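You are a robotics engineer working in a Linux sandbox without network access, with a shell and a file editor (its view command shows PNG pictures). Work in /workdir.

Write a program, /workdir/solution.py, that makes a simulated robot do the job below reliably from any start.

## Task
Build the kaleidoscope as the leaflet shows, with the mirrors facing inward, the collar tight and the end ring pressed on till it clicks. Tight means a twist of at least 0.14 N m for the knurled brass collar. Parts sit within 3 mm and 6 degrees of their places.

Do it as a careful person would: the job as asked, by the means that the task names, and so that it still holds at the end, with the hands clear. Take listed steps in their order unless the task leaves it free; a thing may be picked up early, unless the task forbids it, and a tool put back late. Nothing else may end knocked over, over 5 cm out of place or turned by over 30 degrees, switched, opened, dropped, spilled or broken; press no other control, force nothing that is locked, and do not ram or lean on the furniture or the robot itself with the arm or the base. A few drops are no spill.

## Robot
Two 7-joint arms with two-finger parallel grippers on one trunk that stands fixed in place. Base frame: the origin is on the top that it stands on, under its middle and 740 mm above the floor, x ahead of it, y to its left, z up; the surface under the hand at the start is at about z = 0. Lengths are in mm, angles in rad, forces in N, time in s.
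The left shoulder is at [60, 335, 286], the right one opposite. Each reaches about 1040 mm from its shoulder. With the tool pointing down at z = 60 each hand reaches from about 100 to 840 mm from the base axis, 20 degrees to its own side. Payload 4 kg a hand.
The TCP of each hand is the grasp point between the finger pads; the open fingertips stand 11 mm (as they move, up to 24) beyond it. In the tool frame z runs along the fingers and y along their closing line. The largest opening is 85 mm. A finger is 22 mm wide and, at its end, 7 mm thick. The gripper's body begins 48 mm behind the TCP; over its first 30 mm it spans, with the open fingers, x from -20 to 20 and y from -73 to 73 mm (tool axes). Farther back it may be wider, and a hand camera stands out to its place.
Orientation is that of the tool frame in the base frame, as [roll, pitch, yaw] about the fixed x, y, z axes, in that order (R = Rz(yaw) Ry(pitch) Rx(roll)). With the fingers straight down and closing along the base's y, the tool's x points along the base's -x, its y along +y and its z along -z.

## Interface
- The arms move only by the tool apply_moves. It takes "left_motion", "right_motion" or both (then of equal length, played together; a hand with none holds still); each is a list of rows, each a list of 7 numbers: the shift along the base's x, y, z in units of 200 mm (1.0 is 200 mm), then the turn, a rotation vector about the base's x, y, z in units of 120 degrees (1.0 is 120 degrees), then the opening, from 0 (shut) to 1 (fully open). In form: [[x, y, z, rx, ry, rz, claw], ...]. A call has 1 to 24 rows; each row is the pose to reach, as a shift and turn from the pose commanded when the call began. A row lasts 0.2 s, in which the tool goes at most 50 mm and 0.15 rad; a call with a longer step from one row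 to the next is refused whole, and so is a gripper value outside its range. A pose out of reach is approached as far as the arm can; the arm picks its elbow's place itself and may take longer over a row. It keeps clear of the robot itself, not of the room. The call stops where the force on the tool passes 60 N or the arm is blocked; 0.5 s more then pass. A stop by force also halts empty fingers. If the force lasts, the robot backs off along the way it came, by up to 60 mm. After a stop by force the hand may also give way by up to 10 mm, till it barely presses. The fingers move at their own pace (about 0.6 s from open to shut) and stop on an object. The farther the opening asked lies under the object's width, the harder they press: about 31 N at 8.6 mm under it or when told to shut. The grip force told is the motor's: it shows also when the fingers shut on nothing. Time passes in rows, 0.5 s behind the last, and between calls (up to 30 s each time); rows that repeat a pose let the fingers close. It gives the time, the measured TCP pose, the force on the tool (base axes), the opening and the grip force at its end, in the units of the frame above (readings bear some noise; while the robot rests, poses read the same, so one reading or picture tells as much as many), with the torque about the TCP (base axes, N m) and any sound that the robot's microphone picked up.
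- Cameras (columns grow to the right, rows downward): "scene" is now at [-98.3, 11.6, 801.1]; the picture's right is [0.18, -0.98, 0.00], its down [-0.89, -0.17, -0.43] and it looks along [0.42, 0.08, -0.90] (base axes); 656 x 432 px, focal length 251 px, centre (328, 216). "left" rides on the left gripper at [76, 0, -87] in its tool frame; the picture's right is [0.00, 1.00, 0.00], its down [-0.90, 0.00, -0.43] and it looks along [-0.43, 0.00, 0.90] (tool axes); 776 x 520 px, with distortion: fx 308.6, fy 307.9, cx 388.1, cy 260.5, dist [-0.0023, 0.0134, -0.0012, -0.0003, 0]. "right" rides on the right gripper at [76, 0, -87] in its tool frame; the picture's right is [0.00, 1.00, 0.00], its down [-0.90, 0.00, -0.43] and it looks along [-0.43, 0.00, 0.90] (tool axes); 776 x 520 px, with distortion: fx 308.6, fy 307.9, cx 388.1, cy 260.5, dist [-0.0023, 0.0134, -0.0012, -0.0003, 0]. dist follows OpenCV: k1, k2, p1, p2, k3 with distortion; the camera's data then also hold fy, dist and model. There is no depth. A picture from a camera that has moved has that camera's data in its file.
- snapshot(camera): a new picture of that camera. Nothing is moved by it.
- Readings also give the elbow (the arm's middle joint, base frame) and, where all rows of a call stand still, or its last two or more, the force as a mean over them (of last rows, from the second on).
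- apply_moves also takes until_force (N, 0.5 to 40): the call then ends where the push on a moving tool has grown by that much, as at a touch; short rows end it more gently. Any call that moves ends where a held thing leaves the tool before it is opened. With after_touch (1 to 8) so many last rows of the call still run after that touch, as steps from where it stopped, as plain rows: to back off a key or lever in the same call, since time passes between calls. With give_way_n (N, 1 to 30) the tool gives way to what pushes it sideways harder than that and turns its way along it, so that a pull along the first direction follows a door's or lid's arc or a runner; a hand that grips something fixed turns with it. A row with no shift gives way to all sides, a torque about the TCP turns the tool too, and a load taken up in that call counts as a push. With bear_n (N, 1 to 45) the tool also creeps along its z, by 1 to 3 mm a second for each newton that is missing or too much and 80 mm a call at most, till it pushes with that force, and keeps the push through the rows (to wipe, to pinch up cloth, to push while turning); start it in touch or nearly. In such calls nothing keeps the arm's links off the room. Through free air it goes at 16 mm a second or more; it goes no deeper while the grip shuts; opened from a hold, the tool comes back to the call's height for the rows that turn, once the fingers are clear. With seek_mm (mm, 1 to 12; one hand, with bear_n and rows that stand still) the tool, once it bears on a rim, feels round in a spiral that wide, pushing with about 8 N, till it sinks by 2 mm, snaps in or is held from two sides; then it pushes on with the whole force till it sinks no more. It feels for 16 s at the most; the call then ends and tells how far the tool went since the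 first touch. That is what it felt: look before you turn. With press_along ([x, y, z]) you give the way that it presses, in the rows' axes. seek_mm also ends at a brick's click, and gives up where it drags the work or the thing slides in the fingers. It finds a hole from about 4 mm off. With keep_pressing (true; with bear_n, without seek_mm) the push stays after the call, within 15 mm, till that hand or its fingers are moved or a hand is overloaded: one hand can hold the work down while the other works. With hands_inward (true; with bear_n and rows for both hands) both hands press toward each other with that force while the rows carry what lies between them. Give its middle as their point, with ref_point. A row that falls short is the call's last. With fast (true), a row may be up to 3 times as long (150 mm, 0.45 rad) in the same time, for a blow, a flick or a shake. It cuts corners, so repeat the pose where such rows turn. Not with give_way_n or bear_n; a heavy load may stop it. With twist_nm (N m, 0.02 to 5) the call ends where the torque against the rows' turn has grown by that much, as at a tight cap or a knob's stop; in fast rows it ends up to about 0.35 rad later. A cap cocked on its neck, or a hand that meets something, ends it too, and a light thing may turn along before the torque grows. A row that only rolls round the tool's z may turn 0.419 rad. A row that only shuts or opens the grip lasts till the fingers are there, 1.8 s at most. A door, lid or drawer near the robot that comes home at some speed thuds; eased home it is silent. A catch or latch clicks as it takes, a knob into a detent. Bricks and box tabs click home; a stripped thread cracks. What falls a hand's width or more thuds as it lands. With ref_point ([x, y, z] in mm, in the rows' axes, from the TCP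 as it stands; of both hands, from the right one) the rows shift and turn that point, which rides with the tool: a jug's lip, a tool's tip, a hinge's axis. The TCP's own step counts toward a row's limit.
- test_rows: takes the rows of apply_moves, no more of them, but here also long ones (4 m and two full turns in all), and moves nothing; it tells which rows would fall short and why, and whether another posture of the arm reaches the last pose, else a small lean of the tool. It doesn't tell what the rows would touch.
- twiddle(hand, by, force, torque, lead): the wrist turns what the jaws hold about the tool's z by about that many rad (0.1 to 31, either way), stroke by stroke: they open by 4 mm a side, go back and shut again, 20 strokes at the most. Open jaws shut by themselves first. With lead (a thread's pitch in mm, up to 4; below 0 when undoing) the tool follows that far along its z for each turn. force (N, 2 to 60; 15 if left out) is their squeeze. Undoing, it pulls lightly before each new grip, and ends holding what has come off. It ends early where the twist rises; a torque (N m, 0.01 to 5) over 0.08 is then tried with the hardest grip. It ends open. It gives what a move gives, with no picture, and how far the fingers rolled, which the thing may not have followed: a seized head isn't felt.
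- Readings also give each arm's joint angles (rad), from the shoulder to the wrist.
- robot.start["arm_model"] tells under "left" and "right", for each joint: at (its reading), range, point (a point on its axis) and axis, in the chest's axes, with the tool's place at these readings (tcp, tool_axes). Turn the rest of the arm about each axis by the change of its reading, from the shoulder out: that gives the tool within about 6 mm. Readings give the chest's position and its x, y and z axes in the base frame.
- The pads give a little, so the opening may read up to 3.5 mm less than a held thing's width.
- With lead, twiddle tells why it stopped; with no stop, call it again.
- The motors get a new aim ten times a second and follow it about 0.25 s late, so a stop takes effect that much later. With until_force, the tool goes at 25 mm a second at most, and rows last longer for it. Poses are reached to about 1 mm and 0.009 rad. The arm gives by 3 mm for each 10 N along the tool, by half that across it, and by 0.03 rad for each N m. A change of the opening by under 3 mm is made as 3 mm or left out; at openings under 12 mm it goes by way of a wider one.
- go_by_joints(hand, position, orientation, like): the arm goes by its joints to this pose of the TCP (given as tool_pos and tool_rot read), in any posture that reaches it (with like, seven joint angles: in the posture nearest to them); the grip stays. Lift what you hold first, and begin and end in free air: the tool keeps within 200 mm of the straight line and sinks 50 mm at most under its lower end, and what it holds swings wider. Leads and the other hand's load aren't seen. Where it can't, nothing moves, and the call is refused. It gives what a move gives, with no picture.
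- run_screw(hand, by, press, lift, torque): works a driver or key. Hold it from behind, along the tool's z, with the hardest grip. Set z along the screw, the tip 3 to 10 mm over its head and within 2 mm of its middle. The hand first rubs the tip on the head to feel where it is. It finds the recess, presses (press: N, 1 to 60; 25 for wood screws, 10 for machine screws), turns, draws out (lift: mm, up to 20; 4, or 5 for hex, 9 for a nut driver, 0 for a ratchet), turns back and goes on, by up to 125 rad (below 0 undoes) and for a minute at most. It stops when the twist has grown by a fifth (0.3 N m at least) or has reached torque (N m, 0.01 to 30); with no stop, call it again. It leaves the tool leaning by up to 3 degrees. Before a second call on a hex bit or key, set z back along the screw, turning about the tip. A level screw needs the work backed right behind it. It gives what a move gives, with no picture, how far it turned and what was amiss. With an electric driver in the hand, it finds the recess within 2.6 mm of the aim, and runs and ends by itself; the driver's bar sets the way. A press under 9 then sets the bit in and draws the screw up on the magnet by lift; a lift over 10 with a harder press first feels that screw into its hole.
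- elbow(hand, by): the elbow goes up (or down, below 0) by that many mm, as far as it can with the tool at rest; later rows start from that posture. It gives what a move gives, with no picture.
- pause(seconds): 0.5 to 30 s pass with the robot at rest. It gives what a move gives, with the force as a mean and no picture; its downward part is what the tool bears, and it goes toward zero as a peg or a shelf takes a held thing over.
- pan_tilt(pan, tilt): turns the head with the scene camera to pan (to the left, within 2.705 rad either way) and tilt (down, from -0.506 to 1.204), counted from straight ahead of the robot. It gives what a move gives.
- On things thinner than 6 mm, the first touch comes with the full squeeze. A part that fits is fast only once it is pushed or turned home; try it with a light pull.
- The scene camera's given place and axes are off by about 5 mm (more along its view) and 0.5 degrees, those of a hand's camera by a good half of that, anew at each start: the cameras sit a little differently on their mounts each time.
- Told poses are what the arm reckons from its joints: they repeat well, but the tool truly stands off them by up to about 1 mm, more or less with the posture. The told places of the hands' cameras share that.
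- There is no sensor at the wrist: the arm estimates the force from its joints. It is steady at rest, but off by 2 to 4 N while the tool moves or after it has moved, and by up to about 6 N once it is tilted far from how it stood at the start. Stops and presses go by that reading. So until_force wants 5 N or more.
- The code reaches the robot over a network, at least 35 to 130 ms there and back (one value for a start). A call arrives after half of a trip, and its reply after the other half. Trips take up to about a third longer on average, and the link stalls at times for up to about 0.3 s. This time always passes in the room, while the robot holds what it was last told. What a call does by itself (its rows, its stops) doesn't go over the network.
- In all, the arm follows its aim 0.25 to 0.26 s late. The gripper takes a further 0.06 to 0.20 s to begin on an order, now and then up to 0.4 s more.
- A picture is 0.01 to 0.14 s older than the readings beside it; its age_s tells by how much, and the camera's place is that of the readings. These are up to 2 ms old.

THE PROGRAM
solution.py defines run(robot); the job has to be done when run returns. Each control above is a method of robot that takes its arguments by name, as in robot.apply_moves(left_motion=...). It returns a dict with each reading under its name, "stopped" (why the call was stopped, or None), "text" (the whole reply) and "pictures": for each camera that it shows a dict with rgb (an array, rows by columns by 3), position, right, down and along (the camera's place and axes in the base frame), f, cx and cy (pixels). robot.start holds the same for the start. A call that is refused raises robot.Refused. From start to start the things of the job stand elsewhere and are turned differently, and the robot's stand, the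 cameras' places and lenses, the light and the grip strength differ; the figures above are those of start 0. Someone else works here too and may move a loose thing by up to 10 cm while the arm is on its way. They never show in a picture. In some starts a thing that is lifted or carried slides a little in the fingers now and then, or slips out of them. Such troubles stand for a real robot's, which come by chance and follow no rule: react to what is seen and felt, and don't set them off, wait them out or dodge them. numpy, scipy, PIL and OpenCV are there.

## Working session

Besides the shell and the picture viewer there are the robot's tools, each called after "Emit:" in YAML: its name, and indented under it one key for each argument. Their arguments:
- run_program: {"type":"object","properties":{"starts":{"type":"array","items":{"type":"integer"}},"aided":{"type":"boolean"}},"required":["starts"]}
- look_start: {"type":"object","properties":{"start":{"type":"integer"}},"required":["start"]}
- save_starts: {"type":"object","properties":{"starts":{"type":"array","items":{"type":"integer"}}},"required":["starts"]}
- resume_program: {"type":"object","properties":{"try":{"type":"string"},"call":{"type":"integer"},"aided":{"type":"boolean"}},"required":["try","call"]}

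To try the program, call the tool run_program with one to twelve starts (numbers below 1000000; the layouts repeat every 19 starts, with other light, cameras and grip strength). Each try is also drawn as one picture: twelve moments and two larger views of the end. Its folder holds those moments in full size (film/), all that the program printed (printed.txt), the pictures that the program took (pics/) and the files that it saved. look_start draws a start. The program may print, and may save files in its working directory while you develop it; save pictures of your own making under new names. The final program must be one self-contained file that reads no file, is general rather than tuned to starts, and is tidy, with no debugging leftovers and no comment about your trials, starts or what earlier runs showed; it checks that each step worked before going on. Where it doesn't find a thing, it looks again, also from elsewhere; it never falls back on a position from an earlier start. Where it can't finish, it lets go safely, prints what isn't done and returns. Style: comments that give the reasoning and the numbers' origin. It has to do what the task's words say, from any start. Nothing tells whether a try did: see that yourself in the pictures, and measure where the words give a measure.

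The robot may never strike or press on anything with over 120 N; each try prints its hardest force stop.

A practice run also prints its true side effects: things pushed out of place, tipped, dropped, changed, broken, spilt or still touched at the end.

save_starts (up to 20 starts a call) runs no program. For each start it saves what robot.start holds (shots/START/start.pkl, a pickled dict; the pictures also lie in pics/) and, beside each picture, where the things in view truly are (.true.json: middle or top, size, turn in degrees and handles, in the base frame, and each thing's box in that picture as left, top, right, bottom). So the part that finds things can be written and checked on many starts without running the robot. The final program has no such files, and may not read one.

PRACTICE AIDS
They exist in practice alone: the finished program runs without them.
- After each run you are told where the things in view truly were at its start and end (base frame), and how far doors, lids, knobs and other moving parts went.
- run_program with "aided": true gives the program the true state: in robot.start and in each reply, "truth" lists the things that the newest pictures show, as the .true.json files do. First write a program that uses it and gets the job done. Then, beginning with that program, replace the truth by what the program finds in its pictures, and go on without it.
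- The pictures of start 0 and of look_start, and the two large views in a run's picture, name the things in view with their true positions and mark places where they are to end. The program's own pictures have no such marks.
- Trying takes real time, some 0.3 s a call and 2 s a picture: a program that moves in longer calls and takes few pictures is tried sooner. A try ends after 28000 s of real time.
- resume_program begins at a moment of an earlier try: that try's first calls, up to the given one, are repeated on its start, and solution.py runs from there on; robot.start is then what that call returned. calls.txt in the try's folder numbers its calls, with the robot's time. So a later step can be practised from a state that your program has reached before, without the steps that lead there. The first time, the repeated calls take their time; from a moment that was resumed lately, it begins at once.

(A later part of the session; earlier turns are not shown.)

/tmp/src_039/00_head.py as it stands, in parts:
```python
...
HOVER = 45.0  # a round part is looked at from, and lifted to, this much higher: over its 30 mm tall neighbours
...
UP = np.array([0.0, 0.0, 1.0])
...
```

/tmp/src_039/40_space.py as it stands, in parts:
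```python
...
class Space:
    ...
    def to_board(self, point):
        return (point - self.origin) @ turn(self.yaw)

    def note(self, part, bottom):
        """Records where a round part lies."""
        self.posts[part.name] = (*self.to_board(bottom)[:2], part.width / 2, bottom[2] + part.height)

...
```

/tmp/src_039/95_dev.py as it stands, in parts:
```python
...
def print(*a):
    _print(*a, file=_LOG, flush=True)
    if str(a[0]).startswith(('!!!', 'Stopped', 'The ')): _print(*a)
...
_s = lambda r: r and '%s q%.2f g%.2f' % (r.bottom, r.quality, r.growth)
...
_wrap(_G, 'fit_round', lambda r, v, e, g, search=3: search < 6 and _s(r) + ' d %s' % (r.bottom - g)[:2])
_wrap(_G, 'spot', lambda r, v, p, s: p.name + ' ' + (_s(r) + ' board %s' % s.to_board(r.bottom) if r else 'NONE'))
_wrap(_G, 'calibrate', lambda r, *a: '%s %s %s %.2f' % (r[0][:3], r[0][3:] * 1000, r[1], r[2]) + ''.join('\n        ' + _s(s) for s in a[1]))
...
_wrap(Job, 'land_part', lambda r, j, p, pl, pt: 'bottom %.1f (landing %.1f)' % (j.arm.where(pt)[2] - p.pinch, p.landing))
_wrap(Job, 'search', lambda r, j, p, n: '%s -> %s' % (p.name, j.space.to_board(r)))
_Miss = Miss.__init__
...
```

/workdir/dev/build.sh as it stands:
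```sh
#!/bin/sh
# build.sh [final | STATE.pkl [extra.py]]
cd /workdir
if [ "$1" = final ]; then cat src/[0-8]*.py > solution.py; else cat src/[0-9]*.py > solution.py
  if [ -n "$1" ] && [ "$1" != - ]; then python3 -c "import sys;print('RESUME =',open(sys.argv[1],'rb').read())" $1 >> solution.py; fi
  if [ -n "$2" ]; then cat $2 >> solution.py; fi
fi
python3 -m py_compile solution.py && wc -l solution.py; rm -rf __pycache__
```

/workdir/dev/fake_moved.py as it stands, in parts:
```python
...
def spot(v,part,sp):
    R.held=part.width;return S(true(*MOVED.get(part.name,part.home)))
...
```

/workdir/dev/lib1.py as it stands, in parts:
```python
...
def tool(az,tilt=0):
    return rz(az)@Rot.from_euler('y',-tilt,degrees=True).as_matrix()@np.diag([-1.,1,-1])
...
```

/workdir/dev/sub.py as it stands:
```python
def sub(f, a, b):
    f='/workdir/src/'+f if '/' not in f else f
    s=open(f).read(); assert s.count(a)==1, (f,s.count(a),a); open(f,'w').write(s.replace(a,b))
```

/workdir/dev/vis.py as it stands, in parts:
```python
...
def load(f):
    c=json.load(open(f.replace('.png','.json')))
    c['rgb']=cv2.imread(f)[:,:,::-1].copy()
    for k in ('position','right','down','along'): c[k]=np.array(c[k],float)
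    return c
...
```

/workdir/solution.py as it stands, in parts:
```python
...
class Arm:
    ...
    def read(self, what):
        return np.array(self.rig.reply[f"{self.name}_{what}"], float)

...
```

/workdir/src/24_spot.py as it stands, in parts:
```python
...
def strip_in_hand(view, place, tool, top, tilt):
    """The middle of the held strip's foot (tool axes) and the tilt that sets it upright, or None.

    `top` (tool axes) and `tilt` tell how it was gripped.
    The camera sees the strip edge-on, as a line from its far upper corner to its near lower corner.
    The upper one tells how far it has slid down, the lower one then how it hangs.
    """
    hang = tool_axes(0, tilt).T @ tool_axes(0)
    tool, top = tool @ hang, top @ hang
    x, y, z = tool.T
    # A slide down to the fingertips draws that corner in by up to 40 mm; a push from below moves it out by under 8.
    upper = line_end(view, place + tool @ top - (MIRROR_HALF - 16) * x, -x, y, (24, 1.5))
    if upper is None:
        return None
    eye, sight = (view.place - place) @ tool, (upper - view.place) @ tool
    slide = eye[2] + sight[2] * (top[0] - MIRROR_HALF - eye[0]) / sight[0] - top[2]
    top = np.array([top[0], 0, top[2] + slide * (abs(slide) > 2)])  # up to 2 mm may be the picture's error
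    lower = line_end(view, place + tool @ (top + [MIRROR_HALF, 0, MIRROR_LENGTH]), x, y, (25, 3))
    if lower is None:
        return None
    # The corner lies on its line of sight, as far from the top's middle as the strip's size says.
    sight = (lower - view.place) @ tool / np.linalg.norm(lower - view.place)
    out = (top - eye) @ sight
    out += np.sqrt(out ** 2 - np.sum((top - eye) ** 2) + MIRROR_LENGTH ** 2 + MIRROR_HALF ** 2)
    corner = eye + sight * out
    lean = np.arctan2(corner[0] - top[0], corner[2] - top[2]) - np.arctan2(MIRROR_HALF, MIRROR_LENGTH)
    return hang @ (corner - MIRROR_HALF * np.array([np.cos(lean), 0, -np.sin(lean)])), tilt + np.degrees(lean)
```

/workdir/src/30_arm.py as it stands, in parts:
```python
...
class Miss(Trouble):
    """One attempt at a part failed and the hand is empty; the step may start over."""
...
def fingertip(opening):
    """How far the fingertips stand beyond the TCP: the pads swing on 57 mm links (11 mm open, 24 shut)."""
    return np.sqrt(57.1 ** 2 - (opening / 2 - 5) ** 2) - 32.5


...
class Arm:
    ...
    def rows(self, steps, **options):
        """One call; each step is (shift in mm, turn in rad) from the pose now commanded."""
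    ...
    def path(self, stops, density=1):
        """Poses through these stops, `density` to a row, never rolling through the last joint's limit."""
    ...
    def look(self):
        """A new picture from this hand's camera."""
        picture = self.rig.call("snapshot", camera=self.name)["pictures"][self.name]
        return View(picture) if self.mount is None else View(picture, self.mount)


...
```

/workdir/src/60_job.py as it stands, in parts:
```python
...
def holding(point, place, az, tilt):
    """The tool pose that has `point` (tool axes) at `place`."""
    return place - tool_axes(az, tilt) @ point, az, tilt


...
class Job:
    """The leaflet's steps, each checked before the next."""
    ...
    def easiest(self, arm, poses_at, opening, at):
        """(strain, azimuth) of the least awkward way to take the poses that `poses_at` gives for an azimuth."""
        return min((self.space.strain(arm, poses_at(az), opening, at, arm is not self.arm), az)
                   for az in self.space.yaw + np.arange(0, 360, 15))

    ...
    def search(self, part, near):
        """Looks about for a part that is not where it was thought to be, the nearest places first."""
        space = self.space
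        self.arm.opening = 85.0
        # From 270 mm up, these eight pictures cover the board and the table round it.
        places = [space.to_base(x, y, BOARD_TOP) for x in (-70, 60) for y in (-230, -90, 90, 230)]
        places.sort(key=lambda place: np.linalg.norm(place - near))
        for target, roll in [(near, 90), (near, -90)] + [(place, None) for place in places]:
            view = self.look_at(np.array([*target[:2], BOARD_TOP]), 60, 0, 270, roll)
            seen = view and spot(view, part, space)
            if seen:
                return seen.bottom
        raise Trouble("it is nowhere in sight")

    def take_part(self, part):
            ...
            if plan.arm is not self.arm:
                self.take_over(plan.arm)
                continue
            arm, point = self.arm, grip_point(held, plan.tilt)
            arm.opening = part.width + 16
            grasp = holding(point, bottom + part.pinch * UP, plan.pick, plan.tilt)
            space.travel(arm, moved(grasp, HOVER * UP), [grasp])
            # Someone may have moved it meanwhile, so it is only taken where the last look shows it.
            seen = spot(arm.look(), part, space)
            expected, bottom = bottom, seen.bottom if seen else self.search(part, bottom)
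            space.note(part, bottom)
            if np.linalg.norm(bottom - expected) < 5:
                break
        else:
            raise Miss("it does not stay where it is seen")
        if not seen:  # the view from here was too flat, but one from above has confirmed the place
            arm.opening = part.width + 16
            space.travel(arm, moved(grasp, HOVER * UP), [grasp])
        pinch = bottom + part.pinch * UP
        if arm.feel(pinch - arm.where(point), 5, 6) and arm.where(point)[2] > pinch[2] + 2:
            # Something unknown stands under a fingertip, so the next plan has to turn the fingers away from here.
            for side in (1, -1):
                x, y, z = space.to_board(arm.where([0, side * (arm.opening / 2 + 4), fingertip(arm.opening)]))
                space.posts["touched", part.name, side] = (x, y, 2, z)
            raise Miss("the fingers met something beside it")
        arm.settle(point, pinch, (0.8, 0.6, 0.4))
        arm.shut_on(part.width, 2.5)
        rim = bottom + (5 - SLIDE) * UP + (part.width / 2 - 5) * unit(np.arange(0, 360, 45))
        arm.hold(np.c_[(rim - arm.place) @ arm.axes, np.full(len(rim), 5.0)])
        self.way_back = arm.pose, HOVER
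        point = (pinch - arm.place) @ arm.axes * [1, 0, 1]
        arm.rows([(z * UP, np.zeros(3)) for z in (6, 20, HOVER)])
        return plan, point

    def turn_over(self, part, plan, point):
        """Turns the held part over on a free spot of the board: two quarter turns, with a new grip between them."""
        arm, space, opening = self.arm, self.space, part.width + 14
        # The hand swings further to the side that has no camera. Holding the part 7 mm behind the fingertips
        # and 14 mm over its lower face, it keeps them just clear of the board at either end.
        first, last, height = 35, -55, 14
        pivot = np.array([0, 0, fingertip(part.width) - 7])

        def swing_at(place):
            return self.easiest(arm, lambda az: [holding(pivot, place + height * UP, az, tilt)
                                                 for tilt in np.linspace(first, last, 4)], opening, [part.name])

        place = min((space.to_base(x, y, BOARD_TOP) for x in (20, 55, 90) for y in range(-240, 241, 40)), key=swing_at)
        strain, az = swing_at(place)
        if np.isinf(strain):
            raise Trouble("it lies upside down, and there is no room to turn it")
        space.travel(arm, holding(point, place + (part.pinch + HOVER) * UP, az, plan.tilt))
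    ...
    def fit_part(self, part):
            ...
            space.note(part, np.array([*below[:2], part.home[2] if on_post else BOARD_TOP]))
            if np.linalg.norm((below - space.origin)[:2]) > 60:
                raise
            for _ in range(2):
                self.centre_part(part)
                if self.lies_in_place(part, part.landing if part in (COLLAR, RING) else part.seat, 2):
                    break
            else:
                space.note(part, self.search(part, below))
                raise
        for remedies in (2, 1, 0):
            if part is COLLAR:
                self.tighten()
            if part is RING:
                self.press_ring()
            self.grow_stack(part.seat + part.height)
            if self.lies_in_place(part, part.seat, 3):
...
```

```bash
cd /workdir && time python3 dev/t_flip3.py 03[3-9]
```

```text
collar 102 upright margin [0.36 0.57 0.65 0.79] max flipped rank 0.32
chip dish 77 upright margin [0.23 0.38 0.48 0.63] max flipped rank 0.41
end ring 67 upright margin [0.39 0.42 0.53 0.62] max flipped rank 0.35
033_start0 151 end ring False None 0 0 None
034_start1 50 collar False True 0.46 0.93 None
034_start1 52 collar False True 0.16 0.64 None
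034_start1 54 collar False True 0.3 0.73 None
034_start1 56 collar False True 0.24 0.98 None
034_start1 58 collar False None 0.11 0.31 None
034_start1 60 collar False None 0 0 None
034_start1 62 collar False True 0.08 0.55 None
034_start1 64 collar False None 0.12 0.14 None
034_start1 66 collar False None 0.04 0.1 None
034_start1 68 collar False None 0 0 None
034_start2 59 collar False None 0 0 None
034_start2 61 collar False None 0 0 None
034_start2 63 collar False None 0 0 None
034_start2 65 collar False None 0 0 None
034_start2 67 collar False None 0 0 None
034_start2 72 collar False None 0 0 None
034_start2 74 collar False None 0 0 None
034_start2 76 collar False None 0 0 None
034_start2 78 collar False None 0 0 None
034_start4 186 chip dish False None 0.24 0.22 None
034_start4 189 chip dish False None 0.44 0.31 None
034_start4 191 chip dish False None 0.24 0.25 None
034_start4 193 chip dish False None 0.26 0.32 None
034_start4 195 chip dish False None 0.19 0.28 None
034_start4 197 chip dish False None 0.11 0.16 None
034_start4 199 chip dish False None 0.17 0.21 None
034_start4 201 chip dish False None 0.24 0.04 None
034_start4 203 chip dish False None 0.19 0.22 None
034_start4 205 chip dish False None 0.22 0.11 None
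034_start5 47 collar False True 0.18 0.84 None
034_start5 49 collar False True 0.17 0.76 None
034_start5 51 collar False True 0.09 0.63 None
034_start5 53 collar False True 0.15 0.8 None
034_start5 55 collar False True 0.12 0.72 None
034_start5 57 collar False True 0.26 0.92 None
034_start5 59 collar False None 0 0 None
034_start5 61 collar False None 0 0 None
034_start5 63 collar False None -0.0 0.04 None
034_start5 65 collar False None -0.11 -0.07 None
034_start8 224 end ring False None 0.15 0.02 None
034_start8 227 end ring False None 0.06 0.01 None
034_start8 229 end ring False None 0.01 -0.0 None
034_start8 231 end ring False None 0.02 -0.16 None
034_start8 233 end ring False None 0.12 0.04 None
034_start8 235 end ring False None 0.05 0.07 None
034_start8 237 end ring False None -0.08 -0.04 None
034_start8 239 end ring False None -0.02 -0.02 None
034_start8 242 end ring False None 0 0 None
034_start8 244 end ring False None 0 0 None
034_start9 53 collar False True 0.31 0.86 None
034_start9 56 collar False True 0.2 0.79 None
034_start9 58 collar False True 0.49 0.79 None
034_start9 62 collar False True 0.15 0.89 None
034_start9 64 collar False True 0.32 0.67 None
034_start9 67 collar False True 0.34 0.69 None
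034_start9 69 collar False True 0.46 0.76 None
034_start9 71 collar False None -0.06 0.44 None
034_start9 73 collar False True 0.15 0.8 None
034_start9 75 collar False None 0.06 0.28 None
034_start9 77 collar False None 0 0 None
034_start9 82 collar False None 0 0 None
034_start9 84 collar False None 0 0 None
034_start9 86 collar False None 0 0 None
039_start98 180 end ring False True 0.09 0.78 None
039_start98 182 end ring False True 0.26 0.57 None
039_start98 184 end ring False None -0.1 -0.0 None
039_start98 186 end ring False None 0.02 0.06 None
039_start98 188 end ring False None -0.07 0.02 None
039_start98 190 end ring False True 0.3 0.6 None
039_start98 192 end ring False True 0.29 0.64 None
039_start98 194 end ring False None 0.1 0.05 None
039_start98 196 end ring False None 0.16 -0.01 None
039_start98 198 end ring False None 0.06 0.06 None
039_start98 200 end ring False None 0 0 None
real	0m26.140s
user	0m45.597s
sys	0m4.317s
```

```bash
cd /workdir && python3 - <<'EOF'
import sys; sys.path.insert(0,'dev')
from sub import sub
sub('src/60_job.py','''            if seen:
                return seen.bottom
''','''            if seen:
                return seen
''')
sub('src/60_job.py','''            seen = spot(arm.look(), part, space)
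            expected, bottom = bottom, seen.bottom if seen else self.search(part, bottom)
''','''            in_sight = spot(arm.look(), part, space)
            seen = in_sight or self.search(part, bottom)
            expected, bottom = bottom, seen.bottom
''')
sub('src/60_job.py','''        if not seen:  # the view''','''        if not in_sight:  # the view''')
sub('src/60_job.py','''        arm.rows([(z * UP, np.zeros(3)) for z in (6, 20, HOVER)])
        return plan, point
''','''        arm.rows([(z * UP, np.zeros(3)) for z in (6, 20, HOVER)])
        if seen.edges is part.overturned:
            self.turn_over(part, plan, point)
            raise Miss("it lay upside down")
        return plan, point
''')
sub('src/60_job.py','''space.note(part, self.search(part, below))''','''space.note(part, self.search(part, below).bottom)''')
sub('src/95_dev.py','''j.space.to_board(r)))''','''j.space.to_board(r.bottom)))''')
sub('src/95_dev.py','''(_s(r) + ' board %s' % s.to_board(r.bottom) if r else 'NONE')''','''(_s(r) + ' board %s' % s.to_board(r.bottom) + ' FLIPPED' * (r.edges is p.overturned) if r else 'NONE')''')
EOF
grep -n "S *=\|Sighting\|search\|spot" dev/fake.py dev/fake_moved.py | cut -c1-200
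cat > dev/x_flip.py <<'EOF'

# experiment: turn each upright tall part over once, and let the program go on from there
Job.fit_mirror = lambda s, y: None
_DONE = set()
_land = Job.land_part
def _land2(self, part, plan, point):
    if part.overturned and part.name not in _DONE:
        _DONE.add(part.name)
        self.turn_over(part, plan, point)
        raise Miss('test flip')
    return _land(self, part, plan, point)
Job.land_part = _land2
EOF
dev/build.sh - dev/x_flip.py; sed -n '/^#9[0-9]/,/turned chip/p' runs/040_start2/log.txt | cut -c1-200 | tail -22
```

```text
dev/fake.py:40:def S(b): return Sighting(np.array(b,float),1,0,None,None)
dev/fake.py:43:fit_round=lambda v,e,g,search=3:S(true(0,0,g[2]))
dev/fake.py:52:def spot(v,part,sp): R.held=part.width;return S(true(*MOVED.get(part.name,part.home)))
dev/fake_moved.py:9:def spot(v,part,sp):
1723 solution.py
#93 snap left
    spot chip dish [ 267.25 -225.98   20.  ] q0.98 g0.16 board [76.43 73.1  20.  ] 
#94 L t187 n9 uf6 [ 268.  -226.    46.7] az89.9 tl0.2 roll-21 q7 25 sw4  F [0.0, 0.0, 0.9] w 67.3
    settle #96 err [ 0.14 -0.18  0.31] 
#97 L t191 n1 [ 267.3 -226.1   48. ] az89.9 tl0.2 roll-20 q7 25 sw4  F [0.3, 0.2, 0.7] w 50.4
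#98 L t192 n3 [ 267.1 -225.8   92.9] az89.9 tl0.2 roll-20 q7 26 sw5  F [0.1, -1.6, 0.9] w 50.4
#99 L t195 n2 [ 280.3 -178.8   93.3] az-269.7 tl-0.4 roll-23 q7 29 sw4  F [-0.9, 0.5, -0.3] w 50.4
#100 L t199 n16 uf6 [ 281.  -179.2   47.8] az-269.7 tl-0.4 roll-23 q7 29 sw4  F [-0.4, 1.4, 1.8] w 50.4 TOUCH
#101 L t200 n1 [ 281.  -179.2   47.7] az-269.7 tl-0.4 roll-23 q7 29 sw4  F [-0.4, 1.5, 1.3] w 64.4
#102 L t202 n5 [ 280.7 -187.1   44.8] az-270.0 tl35.0 roll-18 q7 22 sw7  F [-3.9, 0.5, 0.6] w 64.4
#103 L t204 n1 [ 280.8 -187.1   45. ] az-270.0 tl35.0 roll-18 q7 22 sw5  F [-3.7, 0.3, 1.2] w 50.4
#104 L t208 n13 [ 280.  -167.6   73.7] az-269.7 tl-54.7 roll-42 q7 58 sw-45  F [-1.4, 1.3, 0.1] w 50.4
#105 L t211 n12 uf6 [ 280.5 -167.7   52.8] az-269.8 tl-54.9 roll-42 q7 58 sw-46  F [-0.4, 1.2, 4.7] w 50.4
#106 L t212 n1 [ 280.5 -167.6   52.8] az-269.8 tl-54.9 roll-42 q7 58 sw-46  F [0.0, -0.7, 0.3] w 64.4
#107 L t216 n12 [ 280.4 -197.    54.3] az-269.8 tl33.4 roll-17 q7 21 sw2  F [-1.8, -0.1, 2.2] w 64.4
#108 L t218 n1 [ 280.7 -197.1   54.3] az-269.8 tl33.4 roll-17 q7 21 sw3  F [-1.9, 0.1, 2.0] w 50.4
#109 L t218 n13 [ 279.9 -196.3   59.5] az-269.8 tl33.4 roll-17 q7 21 sw3  F [-1.0, 0.8, 1.3] w 50.4 left hand out of reach, approached as far as the arm can: row 1 (row 1: joint 6 at its end (1 is at 
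#110 L t220 n17 uf6 [ 280.  -195.2   54.5] az-269.8 tl33.4 roll-17 q7 21 sw4  F [-1.1, 2.6, 2.4] w 50.4 TOUCH
#111 L t221 n1 [ 280.  -195.3   54.4] az-269.8 tl33.4 roll-17 q7 21 sw4  F [-1.0, 2.0, 1.7] w 65.2
#112 L t227 n20 [ 281.4 -202.6   92.6] az-269.7 tl-0.1 roll-22 q7 26 sw3  F [0.9, -0.5, 0.4] w 65.2
#113 snap left
!!! turned chip dish [ 90.  108.4  25.2  36.4] [([92.3, 118.0, 45.0], 90, None)]
```

Emit:
run_program:
  starts: [1,6,9,14]
  aided: true

```text
start 1: the program ran to its end; ended at 564 s after 257 calls; force stops 0; side effects: none; picture: runs/041_start1/film.png
truly, at the start (base frame, mm): mirror strip middle [424.0, 403.0, 81.0], turned -135.0 degrees; mirror strip middle [378.0, 357.0, 81.0], turned -135.0 degrees; mirror strip middle [332.0, 311.0, 81.0], turned -135.0 degrees; clear round pane middle [180.0, 152.0, 40.0], turned -45.0 degrees; glass chip dish middle [113.0, 85.0, 28.0], turned -45.0 degrees; frosted round pane middle [244.0, 88.0, 40.0], turned -45.0 degrees; knurled brass collar middle [453.0, 283.0, 35.0], turned -45.0 degrees; red end ring middle [177.0, 21.0, 32.0], turned -45.0 degrees; kaleidoscope leaflet middle [514.0, 37.0, 133.0], turned -144.0 degrees; kaleidoscope barrel middle [276.0, 219.0, 81.0], turned -135.0 degrees
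truly, at the end (base frame, mm): mirror strip middle [424.0, 403.0, 81.0], turned -135.0 degrees; mirror strip middle [378.0, 357.0, 81.0], turned -135.0 degrees; mirror strip middle [332.0, 311.0, 81.0], turned -135.0 degrees; glass chip dish middle [276.0, 219.0, 169.0], turned -134.0 degrees; frosted round pane middle [276.0, 219.0, 177.0], turned -16.0 degrees; knurled brass collar middle [276.0, 219.0, 150.0], turned -106.0 degrees; red end ring middle [276.0, 219.0, 172.0], turned 91.0 degrees; kaleidoscope barrel middle [276.0, 219.0, 81.0], turned -134.0 degrees; kaleidoscope work board middle [301.0, 194.0, 24.0], turned -135.0 degrees; kaleidoscope leaflet middle [514.0, 37.0, 133.0], turned -144.0 degrees
!!! MISS #32 test flip
!!! MISS #53 it lay upside down
!!! MISS #132 test flip
!!! MISS #152 it lay upside down
!!! MISS #206 test flip
!!! MISS #230 it lay upside down
The kaleidoscope is built.

start 6: the program ran to its end; ended at 584 s after 256 calls; force stops 0; side effects: none; picture: runs/041_start6/film.png
truly, at the start (base frame, mm): mirror strip middle [424.0, 474.0, 81.0], turned -135.0 degrees; mirror strip middle [378.0, 428.0, 81.0], turned -135.0 degrees; mirror strip middle [332.0, 382.0, 81.0], turned -135.0 degrees; clear round pane middle [180.0, 223.0, 40.0], turned -45.0 degrees; glass chip dish middle [113.0, 156.0, 28.0], turned -45.0 degrees; frosted round pane middle [244.0, 159.0, 40.0], turned -45.0 degrees; knurled brass collar middle [452.0, 354.0, 35.0], turned -45.0 degrees; red end ring middle [177.0, 92.0, 32.0], turned -45.0 degrees; kaleidoscope leaflet middle [462.0, 68.0, 133.0], turned -130.0 degrees; kaleidoscope barrel middle [276.0, 290.0, 81.0], turned -135.0 degrees; kaleidoscope work board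 middle [300.0, 265.0, 24.0], turned -135.0 degrees
truly, at the end (base frame, mm): mirror strip middle [424.0, 474.0, 81.0], turned -135.0 degrees; mirror strip middle [378.0, 428.0, 81.0], turned -135.0 degrees; mirror strip middle [332.0, 382.0, 81.0], turned -135.0 degrees; glass chip dish middle [276.0, 290.0, 169.0], turned -98.0 degrees; frosted round pane middle [276.0, 290.0, 177.0], turned 0.0 degrees; knurled brass collar middle [276.0, 290.0, 150.0], turned 1.0 degrees; red end ring middle [276.0, 290.0, 172.0], turned 31.0 degrees; kaleidoscope barrel middle [276.0, 290.0, 81.0], turned -134.0 degrees; kaleidoscope leaflet middle [462.0, 68.0, 133.0], turned -130.0 degrees; kaleidoscope work board middle [300.0, 265.0, 24.0], turned -135.0 degrees
!!! MISS #32 test flip
!!! MISS #57 it lay upside down
!!! MISS #132 test flip
!!! MISS #153 it lay upside down
!!! MISS #211 test flip
!!! MISS #231 it lay upside down
The kaleidoscope is built.

start 9: the program ran to its end; ended at 604 s after 274 calls; force stops 0; side effects: none; picture: runs/041_start9/film.png
truly, at the start (base frame, mm): mirror strip middle [165.0, -65.0, 81.0], turned -90.0 degrees; mirror strip middle [165.0, -130.0, 81.0], turned -90.0 degrees; mirror strip middle [165.0, -195.0, 81.0], turned -90.0 degrees; clear round pane middle [170.0, -415.0, 40.0], turned 0.0 degrees; glass chip dish middle [170.0, -510.0, 28.0], turned 0.0 degrees; frosted round pane middle [260.0, -415.0, 40.0], turned 0.0 degrees; knurled brass collar middle [270.0, -130.0, 35.0], turned 0.0 degrees; red end ring middle [260.0, -510.0, 32.0], turned 0.0 degrees; kaleidoscope leaflet middle [469.0, -410.0, 133.0], turned -91.0 degrees; kaleidoscope barrel middle [190.0, -300.0, 81.0],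 turned -90.0 degrees; kaleidoscope work board middle [225.0, -300.0, 24.0], turned -90.0 degrees
truly, at the end (base frame, mm): mirror strip middle [165.0, -65.0, 81.0], turned -90.0 degrees; mirror strip middle [165.0, -130.0, 81.0], turned -90.0 degrees; mirror strip middle [165.0, -195.0, 81.0], turned -90.0 degrees; clear round pane middle [190.0, -300.0, 159.0], turned 44.0 degrees; glass chip dish middle [190.0, -300.0, 169.0], turned -98.0 degrees; frosted round pane middle [190.0, -299.0, 177.0], turned 123.0 degrees; knurled brass collar middle [190.0, -300.0, 150.0], turned -161.0 degrees; red end ring middle [190.0, -300.0, 172.0], turned 77.0 degrees; kaleidoscope barrel middle [190.0, -300.0, 81.0], turned -90.0 degrees; kaleidoscope work board middle [225.0, -300.0, 24.0], turned -90.0 degrees; kaleidoscope leaflet middle [469.0, -410.0, 133.0], turned -91.0 degrees; checked cloth middle [293.0, 225.0, 21.0], its own corners [[407.0, 249.0, 1.0], [330.0, 149.0, 1.0], [250.0, 213.0, 31.0], [277.0, 357.0, 1.0]], 27% lying open
!!! MISS #35 test flip
!!! MISS #55 it lay upside down
!!! MISS #146 test flip
!!! MISS #166 it lay upside down
!!! MISS #227 test flip
!!! MISS #247 it lay upside down
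The kaleidoscope is built.

start 14: the program ran to its end; ended at 646 s after 277 calls; force stops 0; side effects: none; picture: runs/041_start14/film.png
truly, at the start (base frame, mm): mirror strip middle [165.0, -65.0, 81.0], turned -90.0 degrees; mirror strip middle [165.0, -130.0, 81.0], turned -90.0 degrees; mirror strip middle [165.0, -195.0, 81.0], turned -90.0 degrees; frosted round pane middle [260.0, -415.0, 40.0], turned 0.0 degrees; knurled brass collar middle [270.0, -130.0, 35.0], turned 0.0 degrees; red end ring middle [260.0, -510.0, 32.0], turned 0.0 degrees; kaleidoscope leaflet middle [475.0, -394.0, 133.0], turned -80.0 degrees
truly, at the end (base frame, mm): mirror strip middle [165.0, -65.0, 81.0], turned -90.0 degrees; mirror strip middle [165.0, -130.0, 81.0], turned -90.0 degrees; mirror strip middle [165.0, -195.0, 81.0], turned -90.0 degrees; clear round pane middle [190.0, -300.0, 159.0], turned 44.0 degrees; glass chip dish middle [190.0, -300.0, 169.0], turned -125.0 degrees; frosted round pane middle [190.0, -301.0, 177.0], turned 122.0 degrees; knurled brass collar middle [190.0, -300.0, 150.0], turned -135.0 degrees; red end ring middle [190.0, -300.0, 172.0], turned 79.0 degrees; kaleidoscope barrel middle [190.0, -300.0, 81.0], turned -89.0 degrees; kaleidoscope work board middle [225.0, -300.0, 24.0], turned -90.0 degrees; kaleidoscope leaflet middle [475.0, -394.0, 133.0], turned -80.0 degrees; checked cloth middle [293.0, 225.0, 21.0], its own corners [[407.0, 249.0, 1.0], [330.0, 149.0, 1.0], [250.0, 213.0, 31.0], [277.0, 357.0, 1.0]], 27% lying open
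!!! MISS #35 test flip
!!! MISS #56 it lay upside down
!!! MISS #151 test flip
!!! MISS #173 it lay upside down
!!! MISS #229 test flip
!!! MISS #250 it lay upside down
The kaleidoscope is built.
```

```bash
cd /workdir && grep -n "^#109" runs/040_start2/log.txt; grep -n "out of reach" runs/04[01]_*/log.txt | cut -c1-330; python3 - <<'EOF'
import pickle,glob
s=pickle.load(open(sorted(glob.glob('shots/2/start.pkl'))[0],'rb'))
print(s['arm_model']['left']['range'])
EOF
sed -n '/^#8[89]/,/^#93/p' runs/040_start2/log.txt | cut -c1-200
```

```text
162:#109 L t218 n13 [ 279.9 -196.3   59.5] az-269.8 tl33.4 roll-17 q7 21 sw3  F [-1.0, 0.8, 1.3] w 50.4 left hand out of reach, approached as far as the arm can: row 1 (row 1: joint 6 at its end (1 is at the shoulder); short by 17.0 mm and 0.017 rad)
runs/040_start0/log.txt:64:#38 L t73 elbow [510.6 311.  203.5] az-90.0 tl-0.3 roll93 q7 -77 sw16 [ 26.  27.  35.  96. -17.  63.] F [0.9, -0.9, 0.2] w 85.1 left hand out of reach, approached as far as the arm can: row 1
runs/040_start2/log.txt:22:#13 L t24 elbow [ 189.3 -328.8  184.5] az-135.5 tl0.3 roll123 q7 -116 sw19 [ 85.  59.  25.  35. -21.  89.] F [-1.2, 0.2, 0.4] w 85.1 left hand out of reach, approached as far as the arm can: row 1
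runs/040_start2/log.txt:86:#52 R t108 elbow [ 196.8 -324.4  275.2] az-75.2 tl0.1 roll102 q7 84 sw19 [ 34. -26.  18. 130.   8.  75.] F [0.4, 1.4, -1.7] w 85.1 right hand out of reach, approached as far as the arm can: row 1
runs/040_start2/log.txt:106:#63 R t125 elbow [ 199.3 -234.   264.6] az-255.1 tl-0.4 roll-110 q7 -92 sw-17 [ -5. -19. -26. 128.  -9.  70.] F [0.1, 1.1, -1.8] w 85.1 right hand out of reach, approached as far as the arm can: row 1
runs/040_start2/log.txt:162:#109 L t218 n13 [ 279.9 -196.3   59.5] az-269.8 tl33.4 roll-17 q7 21 sw3  F [-1.0, 0.8, 1.3] w 50.4 left hand out of reach, approached as far as the arm can: row 1 (row 1: joint 6 at its end (1 is at the shoulder); short by 17.0 mm and 0.017 rad)
runs/040_start5/log.txt:64:#40 L t71 elbow [509.4 382.8 202.7] az-90.0 tl0.1 roll83 q7 -69 sw14 [ 14.  27.  30.  95. -15.  63.] F [-1.5, 0.8, 0.3] w 85.2 left hand out of reach, approached as far as the arm can: row 1
runs/041_start14/log.txt:22:#13 L t24 elbow [ 187.5 -328.4  185.1] az-134.9 tl-0.2 roll124 q7 -115 sw25 [ 87.  59.  32.  35. -27.  91.] F [1.5, 0.8, -0.2] w 85.1 left hand out of reach, approached as far as the arm can: row 1
runs/041_start14/log.txt:140:#104 R t306 elbow [ 196.5 -326.7  290.4] az-75.4 tl-0.2 roll104 q7 89 sw16 [ 27. -25.  14. 127.   6.  78.] F [-0.4, 0.0, 0.5] w 85.1 right hand out of reach, approached as far as the arm can: row 1
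runs/041_start14/log.txt:149:#113 R t324 elbow [ 176.6 -275.7  200.2] az75.0 tl0.0 roll-130 q7 -121 sw-6 [  8. -19. -11. 142.  -4.  56.] F [0.5, -0.9, -0.8] w 85.1 right hand out of reach, approached as far as the arm can: row 1
runs/041_start6/log.txt:74:#43 L t82 elbow [413.1 379.4  92.3] az-225.1 tl10.1 roll-47 q7 45 sw3 [  4.  30.   8. 115.   5.  43.] F [-0.8, -1.3, -3.0] w 55.9 left hand out of reach, approached as far as the arm can: row 1
runs/041_start9/log.txt:22:#13 L t20 elbow [ 183.4 -328.9  186.2] az-150.4 tl0.2 roll109 q7 -100 sw23 [ 87.  59.  29.  36. -25.  89.] F [-0.5, 0.4, 0.4] w 85.2 left hand out of reach, approached as far as the arm can: row 1
runs/041_start9/log.txt:135:#100 R t282 elbow [ 198.1 -325.7  290.4] az-75.4 tl-0.2 roll103 q7 84 sw20 [ 35. -26.  18. 127.   8.  78.] F [-1.8, 1.1, 0.7] w 85.2 right hand out of reach, approached as far as the arm can: row 1
runs/041_start9/log.txt:144:#109 R t299 elbow [ 178.9 -268.5  200. ] az75.3 tl-0.1 roll-132 q7 -110 sw-18 [-15. -20. -28. 141. -11.  57.] F [0.2, -0.2, -0.3] w 85.2 right hand out of reach, approached as far as the arm can: row 1
[[-3.05433, 3.05433], [-2.19911, 2.19911], [-3.05433, 3.05433], [0.03491, 2.53073], [-3.05433, 3.05433], [-2.04204, 2.04204], [-3.05433, 3.05433]]
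#88 R t172 n5 [ 280.8 -221.6  229.8] az-255.0 tl-0.1 roll-101 q7 -96 sw-3 [-30.  -3. -53. 124.  -2.  58.] F [0.9, 0.4, -1.0] w 67.3
#89 R t174 n3 [ 281.3 -221.2  289.8] az-254.9 tl-0.0 roll-101 q7 -89 sw-11 [-30.  -9. -47. 115.  -7.  71.] F [0.5, 0.6, -1.2] w 67.3
#90 R t177 n10 [ 148.4 -596.   289.8] az-252.1 tl0.1 roll-1 q7 -2 sw3 [-47.  -3.  24. 112.   1.  70.] F [-0.5, 0.3, 0.0] w 67.3
#91 R t180 go_by_joints [ 148.5 -595.8  290.3] az-252.1 tl0.1 roll-1 q7 -5 sw6 [-19.  -5.  49. 113.   4.  70.] F [-0.1, 0.2, 0.5] w 67.3
    plan_part chip dish cost 4 left tilt 0 pick 90 put 75 
#92 L t184 n14 [ 267.6 -225.8   92.3] az89.9 tl0.2 roll-21 q7 25 sw5  F [0.6, 1.5, 0.8] w 67.3
#93 snap left
```

```bash
cd /workdir && python3 - <<'EOF'
import sys; sys.path.insert(0,'dev')
from sub import sub
sub('src/60_job.py','''        def swing_at(place):
            return self.easiest(arm, lambda az: [holding(pivot, place + height * UP, az, tilt)
                                                 for tilt in np.linspace(first, last, 4)], opening, [part.name])
''','''        swing = [(height, tilt) for tilt in np.linspace(first, last, 4)] + [(HOVER, first), (HOVER, last)]

        def swing_at(place):
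            return self.easiest(arm, lambda az: [holding(pivot, place + z * UP, az, tilt) for z, tilt in swing],
                                opening, [part.name])
''')
sub('src/60_job.py','''        pivot = np.array([0, 0, fingertip(part.width) - 7])

''','''        pivot = np.array([0, 0, fingertip(part.width) - 7])
''')
EOF
sed -i 's/def S(b): return Sighting(np.array(b,float),1,0,None,None)/def S(b): return Sighting(np.array(b,float),1,0,None,None,None)/' dev/fake.py; cat /tmp/f.py | head -30; timeout 500 python3 /tmp/f.py 0 5 2 2>&1 | tail -20
```

```text
import sys
args=sys.argv[1:]; sys.argv=sys.argv[:1]
exec(open('/workdir/dev/fake.py').read().split("if __name__")[0])
Job.fit_mirror=lambda s,y:(s.space.posts.pop(('mirror',y)),s.grow_stack(MIRROR_SEATED))
_land=Job.land_part;DONE=set()
def land(s,part,plan,point):
    if part in (COLLAR,DISH,RING) and part.name not in DONE:
        DONE.add(part.name);t=time.time()
        s.turn_over(part,plan,point);p=s.space.posts[part.name];MOVED[part.name]=(*p[:2],20)
        R.log.append('TURN %s %s at %s az %.0f roll %.0f %.1fs'%(part.name,s.arm.name,np.array(p[:2]),s.arm.az,s.arm.roll(*s.arm.pose),time.time()-t))
        raise Miss('turned')
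    return _land(s,part,plan,point)
Job.land_part=land
_e=Job.easiest
for n in args:
    DONE.clear();MOVED.clear();b=np.array(B[n]);R=Fake(n);print('start',n,end=' ');run(R);print('   ',R.least,'\n    '.join(l for l in R.log if l.startswith(('TURN','GAP'))))
start 0 The kaleidoscope is built.
    [ 23.  99.  99.  23. 168.  39. 161. 144.] TURN collar left at [ 89. 242.] az 60 roll -120 5.0s
    TURN chip dish left at [ 90. 188.] az 45 roll -128 5.5s
    TURN end ring left at [ 90. 195.] az 45 roll -130 3.8s
start 5 The kaleidoscope is built.
    [ 10.  99.  99.  25. 145.  66.  97. 248.] TURN collar left at [ 89. 242.] az 60 roll -129 2.4s
    TURN chip dish left at [ 93. 149.] az 60 roll -118 2.4s
    TURN end ring left at [ 91. 236.] az 60 roll -127 2.8s
start 2 The kaleidoscope is built.
    [ 5. 99. 99.  9. 16. 71.  8. 22.] TURN collar left at [ 90. 242.] az 90 roll -30 2.0s
    TURN chip dish right at [ 87. 131.] az -75 roll 66 1.5s
    TURN end ring right at [  91. -236.] az -105 roll 117 1.9s
```

```bash
cd /workdir && cat src/20_board.py; cat dev/summ.py; for r in 035 036 037 038 039; do python3 dev/summ.py $r 2>/dev/null | grep -i -E "MISS|slip|Stopped" | cut -c1-160; done | head -70
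```

```text
def board_outline():
    """Points along the board's edge with their outward normals, in the board's frame."""
    (x0, x1), (y0, y1) = BOARD_X, BOARD_Y
    sides = [((x, y, BOARD_TOP), (n, 0, 0)) for x, n in ((x0, -1), (x1, 1)) for y in np.arange(y0 + 10, y1, 10)]
    ends = [((x, y, BOARD_TOP), (0, n, 0)) for y, n in ((y0, -1), (y1, 1)) for x in np.arange(x0 + 10, x1, 10)]
    return np.array(sides + ends, float).transpose(1, 0, 2)


def warmth(colours):
    """High on the bright yellow wood, low on the dark grey mat."""
    return logs(colours) @ np.array([1.5, 0.0, -1.0], np.float32)


def find_board(view):
    """Barrel place, board yaw and a score (0..2) from a picture of the whole table.

    Every place and yaw is scored by the mat-to-wood step along the board's outline, plus the red of
    a barrel standing at that place, which also tells the board's two ends apart.
    """
    cell = 5.0
    span = np.arange(-1100, 1101, cell)  # all that the arms can reach
    flat = level_grid((0, 0), 0, span, span, BOARD_TOP)
    wood = np.where(view.shows(flat), warmth(view.colours(flat)), np.nan).astype(np.float32)
    red = 0
    for z in (65, 85, 105, 125):  # the red stretch between the socket and the brass neck
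        axis = flat + (z - BOARD_TOP) * UP
        red = red + np.clip(logs(view.colours(axis)) @ [1, -1.5, 0.5] - 0.2, 0, 0.5) * view.shows(axis) / 2
    red = cv2.GaussianBlur(red.astype(np.float32), (0, 0), 2)
    cells = np.argwhere(red > 0.3)
    if not len(cells):
        return None, None, 0.0
    cells = cells[np.argsort(-red[tuple(cells.T)])[:1500]]
    points, normals = board_outline()[:, ::2, :2]
    pad = 70  # cells: more than the board's farthest corner
    wood = np.pad(wood, pad, constant_values=np.nan)
    best = (None, None, 0.0)
    for yaw in np.arange(0, 360, 2.0):
        inner, outer = (np.round((points + d * normals) @ turn(yaw)[:2, :2].T / cell).astype(int) + pad
                        + cells[:, None] for d in (-9, 9))
        step = wood[outer[..., 0], outer[..., 1]] - wood[inner[..., 0], inner[..., 1]]
        score = np.clip(np.nan_to_num(step) / 0.5, -0.5, 1).mean(1) * 1.5 + red[tuple(cells.T)] * 0.5
        k = np.argmax(score)
        if score[k] > best[2]:
            best = (span[cells[k]], yaw, score[k])
    return best
import sys,glob,re
import numpy as np
H={'collar':(80,170),'clear pane':(-20,-115),'chip dish':(-20,-210),'frosted pane':(70,-115),'end ring':(70,-210)}
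for d in sorted(sum([glob.glob('/workdir/runs/%s_start*'%a) for a in sys.argv[1:]],[])):
    L=open(d+'/log.txt').read().split('\n');ev=[];tries=[0];step=0;sw=0
    for l in L:
        if l.startswith('=== step'): step=int(l.split()[2])
        if 'MISS' in l: ev.append('s%d %s'%(step,l[9:40]))
        if l.startswith('Stopped'): ev.append(l)
        m=re.search(r'spot (.*?) (NONE|\[.*q([\d.]+).*board \[(.*)\])',l)
        if m:
            if m[2]=='NONE': ev.append(m[1]+' NONE')
            else:
                p=np.array(m[4].split(),float)
                if np.hypot(*(p[:2]-H[m[1]]))>4: ev.append('%s at %s'%(m[1],p.round()))
                if float(m[3])<.62: ev.append('%s q%s'%(m[1],m[3]))
        m=re.search(r'land_part bottom ([\d.]+) \(landing ([\d.]+)',l)
        if m and abs(float(m[1])-float(m[2]))>2: ev.append('s%d landed %+.1f'%(step,float(m[1])-float(m[2])))
        m=re.search(r'strip_in_hand top \[(.*?)\] -> (None|\(array\(\[(.*?)\]\), (?:np.float64\()?([-\d.]+))',l)
        if m:
            if m[2]=='None': ev.append('s%d strip None'%step)
            else:
                t=np.array(m[1].split(),float);f=np.array(m[3].split(','),float)
                sl=np.linalg.norm(f-t)-122
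                if abs(sl)>2.5: ev.append('s%d slid %.0f'%(step,sl))
            tries+= [0]*(step+1-len(tries));tries[step]+=1
        if re.search(r'lies_in_place .* False|centre_part|find_strip NONE|shows_blue False|search ',l): ev.append('s%d %s'%(step,l.strip()[:40]))
        if 'felt' in l or 'seek' in l: ev.append('s%d SEEK'%step)
        m=re.search(r' sw(-?\d+)',l)
        if m and step>1: sw=max(sw,abs(int(m[1])))
    print(d.split('/')[-1],'tries',tries[2:],'sw',sw,'|',' ; '.join(ev))
035_start56 tries [1, 1, 1] sw 25 | s2 #19 it slipped out of the finge ; s2 slid 17 ; s7 #137 the fingers met something  ; chip dish at [  -7. -157.   20.] ; ch
035_start67 tries [1, 3, 1] sw 13 | s2 #19 it slipped out of the finge ; s9 landed -4.9
036_start69 tries [1, 1, 1] sw 12 | s5 #78 it slipped out of the finge
036_start74 tries [1, 1, 1] sw 44 | s6 #134 the fingers did not close  ; clear pane NONE ; clear pane NONE ; clear pane NONE ; clear pane NONE ; clear pane NONE
037_start104 tries [2, 1, 2] sw 37 | s5 #97 it slipped out of the finge ; collar at [ 72. 171.  20.] ; collar at [ 72. 171.  20.]
038_start87 tries [1, 9, 1] sw 19 | s3 slid -18 ; s3 slid -18 ; s3 slid -17 ; s5 #128 it slipped out of the fing
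039_start128 tries [1, 1, 5] sw 25 | s5 #130 it slipped out of the fing
039_start98 tries [1, 1, 1] sw 15 | s3 slid 5 ; s9 #177 it slipped out of the fing ; end ring NONE ; end ring NONE ; end ring NONE ; end ring NONE ; end ring NO
039_start99 tries [1, 1, 1] sw 23 | s3 #35 it slipped out of the finge ; s9 landed -5.2
```

```bash
cd /workdir && dev/build.sh final && awk 'length>120{print FILENAME": "FNR": "length}' solution.py; python3 -m pyflakes solution.py 2>&1 | head; grep -n -i -E "trial|start [0-9]|earlier|run [0-9]|debug|pickle|open\(|truth|TODO|layout" solution.py; python3 - <<'EOF'
import ast,re,collections
s=open('/workdir/solution.py').read()
t=ast.parse(s)
names=[]
for n in ast.walk(t):
    if isinstance(n,(ast.FunctionDef,ast.ClassDef)): names.append(n.name)
    if isinstance(n,ast.Name) and isinstance(n.ctx,ast.Store): names.append(n.id)
    if isinstance(n,ast.Attribute) and isinstance(n.ctx,ast.Store): names.append(n.attr)
loads=collections.Counter([n.id for n in ast.walk(t) if isinstance(n,ast.Name) and isinstance(n.ctx,ast.Load)]+[n.attr for n in ast.walk(t) if isinstance(n,ast.Attribute) and isinstance(n.ctx,ast.Load)])
print([n for n in set(names) if not loads[n]])
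for f in ast.walk(t):
    if isinstance(f,ast.FunctionDef):
        st={n.id for n in ast.walk(f) if isinstance(n,ast.Name) and isinstance(n.ctx,ast.Store)}|{a.arg for a in f.args.args}
        ld={n.id for n in ast.walk(f) if isinstance(n,ast.Name) and isinstance(n.ctx,ast.Load)}
        u=st-ld-{'_','self'}
        if u: print(f.name,u)
EOF
grep -n -B2 -A3 -E "^# -----" solution.py | head -60; sed -n '/def turn_over/,/def land_part/p' solution.py
```

```text
1601 solution.py
python3.13: No module named pyflakes
['__init__', '_', 'run']
strip_in_hand {'z'}
64-
65-
66:# ---------------------------------------------------------------------------------------------- The round parts
67-
68-class Edge(NamedTuple):
69-    """A circular edge of a round thing."""
--
135-
136-
137:# ------------------------------------------------------------------------------------------------------- Seeing
138-
139-class View:
140-    """A picture with its camera. `mount` corrects the told camera pose (shift, turn; camera axes)."""
--
511-
512-
513:# ----------------------------------------------------------------------------------------------------- The arms
514-
515-class Trouble(Exception):
516-    """The job cannot go on; the text says why."""
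--
815-
816-
817:# --------------------------------------------------------------------------------------------------- Free space
818-
819-def gap_to_posts(balls, posts):
820-    """Smallest gap between balls (x, y, z, radius) and upright cylinders (x, y, radius, top) on the table."""
--
1012-
1013-
1014:# ------------------------------------------------------------------------------------------------------ The job
1015-
1016-def grip_point(part, tilt):
1017-    """The point between the pads (tool axes) at which a round part is pinched by a tool tilted so far.
    def turn_over(self, part, plan, point):
        """Turns the held part over on a free spot of the board: two quarter turns, with a new grip between them."""
        arm, space, opening = self.arm, self.space, part.width + 14
        # The hand swings further to the side that has no camera. Holding the part 7 mm behind the fingertips
        # and 14 mm over its lower face, it keeps them just clear of the board at either end.
        first, last, height = 35, -55, 14
        pivot = np.array([0, 0, fingertip(part.width) - 7])
        swing = [(height, tilt) for tilt in np.linspace(first, last, 4)] + [(HOVER, first), (HOVER, last)]

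        def swing_at(place):
            return self.easiest(arm, lambda az: [holding(pivot, place + z * UP, az, tilt) for z, tilt in swing],
                                opening, [part.name])

        place = min((space.to_base(x, y, BOARD_TOP) for x in (20, 55, 90) for y in range(-240, 241, 40)), key=swing_at)
        strain, az = swing_at(place)
        if np.isinf(strain):
            raise Trouble("it lies upside down, and there is no room to turn it")
        space.travel(arm, holding(point, place + (part.pinch + HOVER) * UP, az, plan.tilt))
        arm.feel(-(HOVER + 3) * UP, 3, 6)
        arm.let_go(opening)
        space.note(part, place)
        for before, after in ((height, part.width / 2), (part.width / 2, height)):
            arm.go(holding(pivot, place + before * UP, az, first))
            arm.shut_on(part.width, 2.5)
            arm.hold(np.array([[*pivot, part.width / 2]]))
            arm.go(*(holding(pivot, place + HOVER * UP, az, tilt) for tilt in (first, last)))
            arm.feel((after - 3 - HOVER) * UP, 2, 6)
            arm.let_go(opening)
            space.note(part, place)
            # On its side, the face that is to end lowest looks along az.
            place = place + (part.height - 2 * height) * unit(az)
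        arm.go(*(holding(pivot, place + (height + HOVER) * UP, az, tilt) for tilt in (last, 0)))

    def land_part(self, part, plan, point):
```

```bash
cd /workdir && python3 - <<'EOF'
import sys; sys.path.insert(0,'dev')
from sub import sub
sub('src/24_spot.py','x, y, z = tool.T','x, y, _ = tool.T')
EOF
rm -rf /tmp/src_042; cp -r src /tmp/src_042; dev/build.sh final; grep -c "_LOG" solution.py
```

```text
1601 solution.py
0
```

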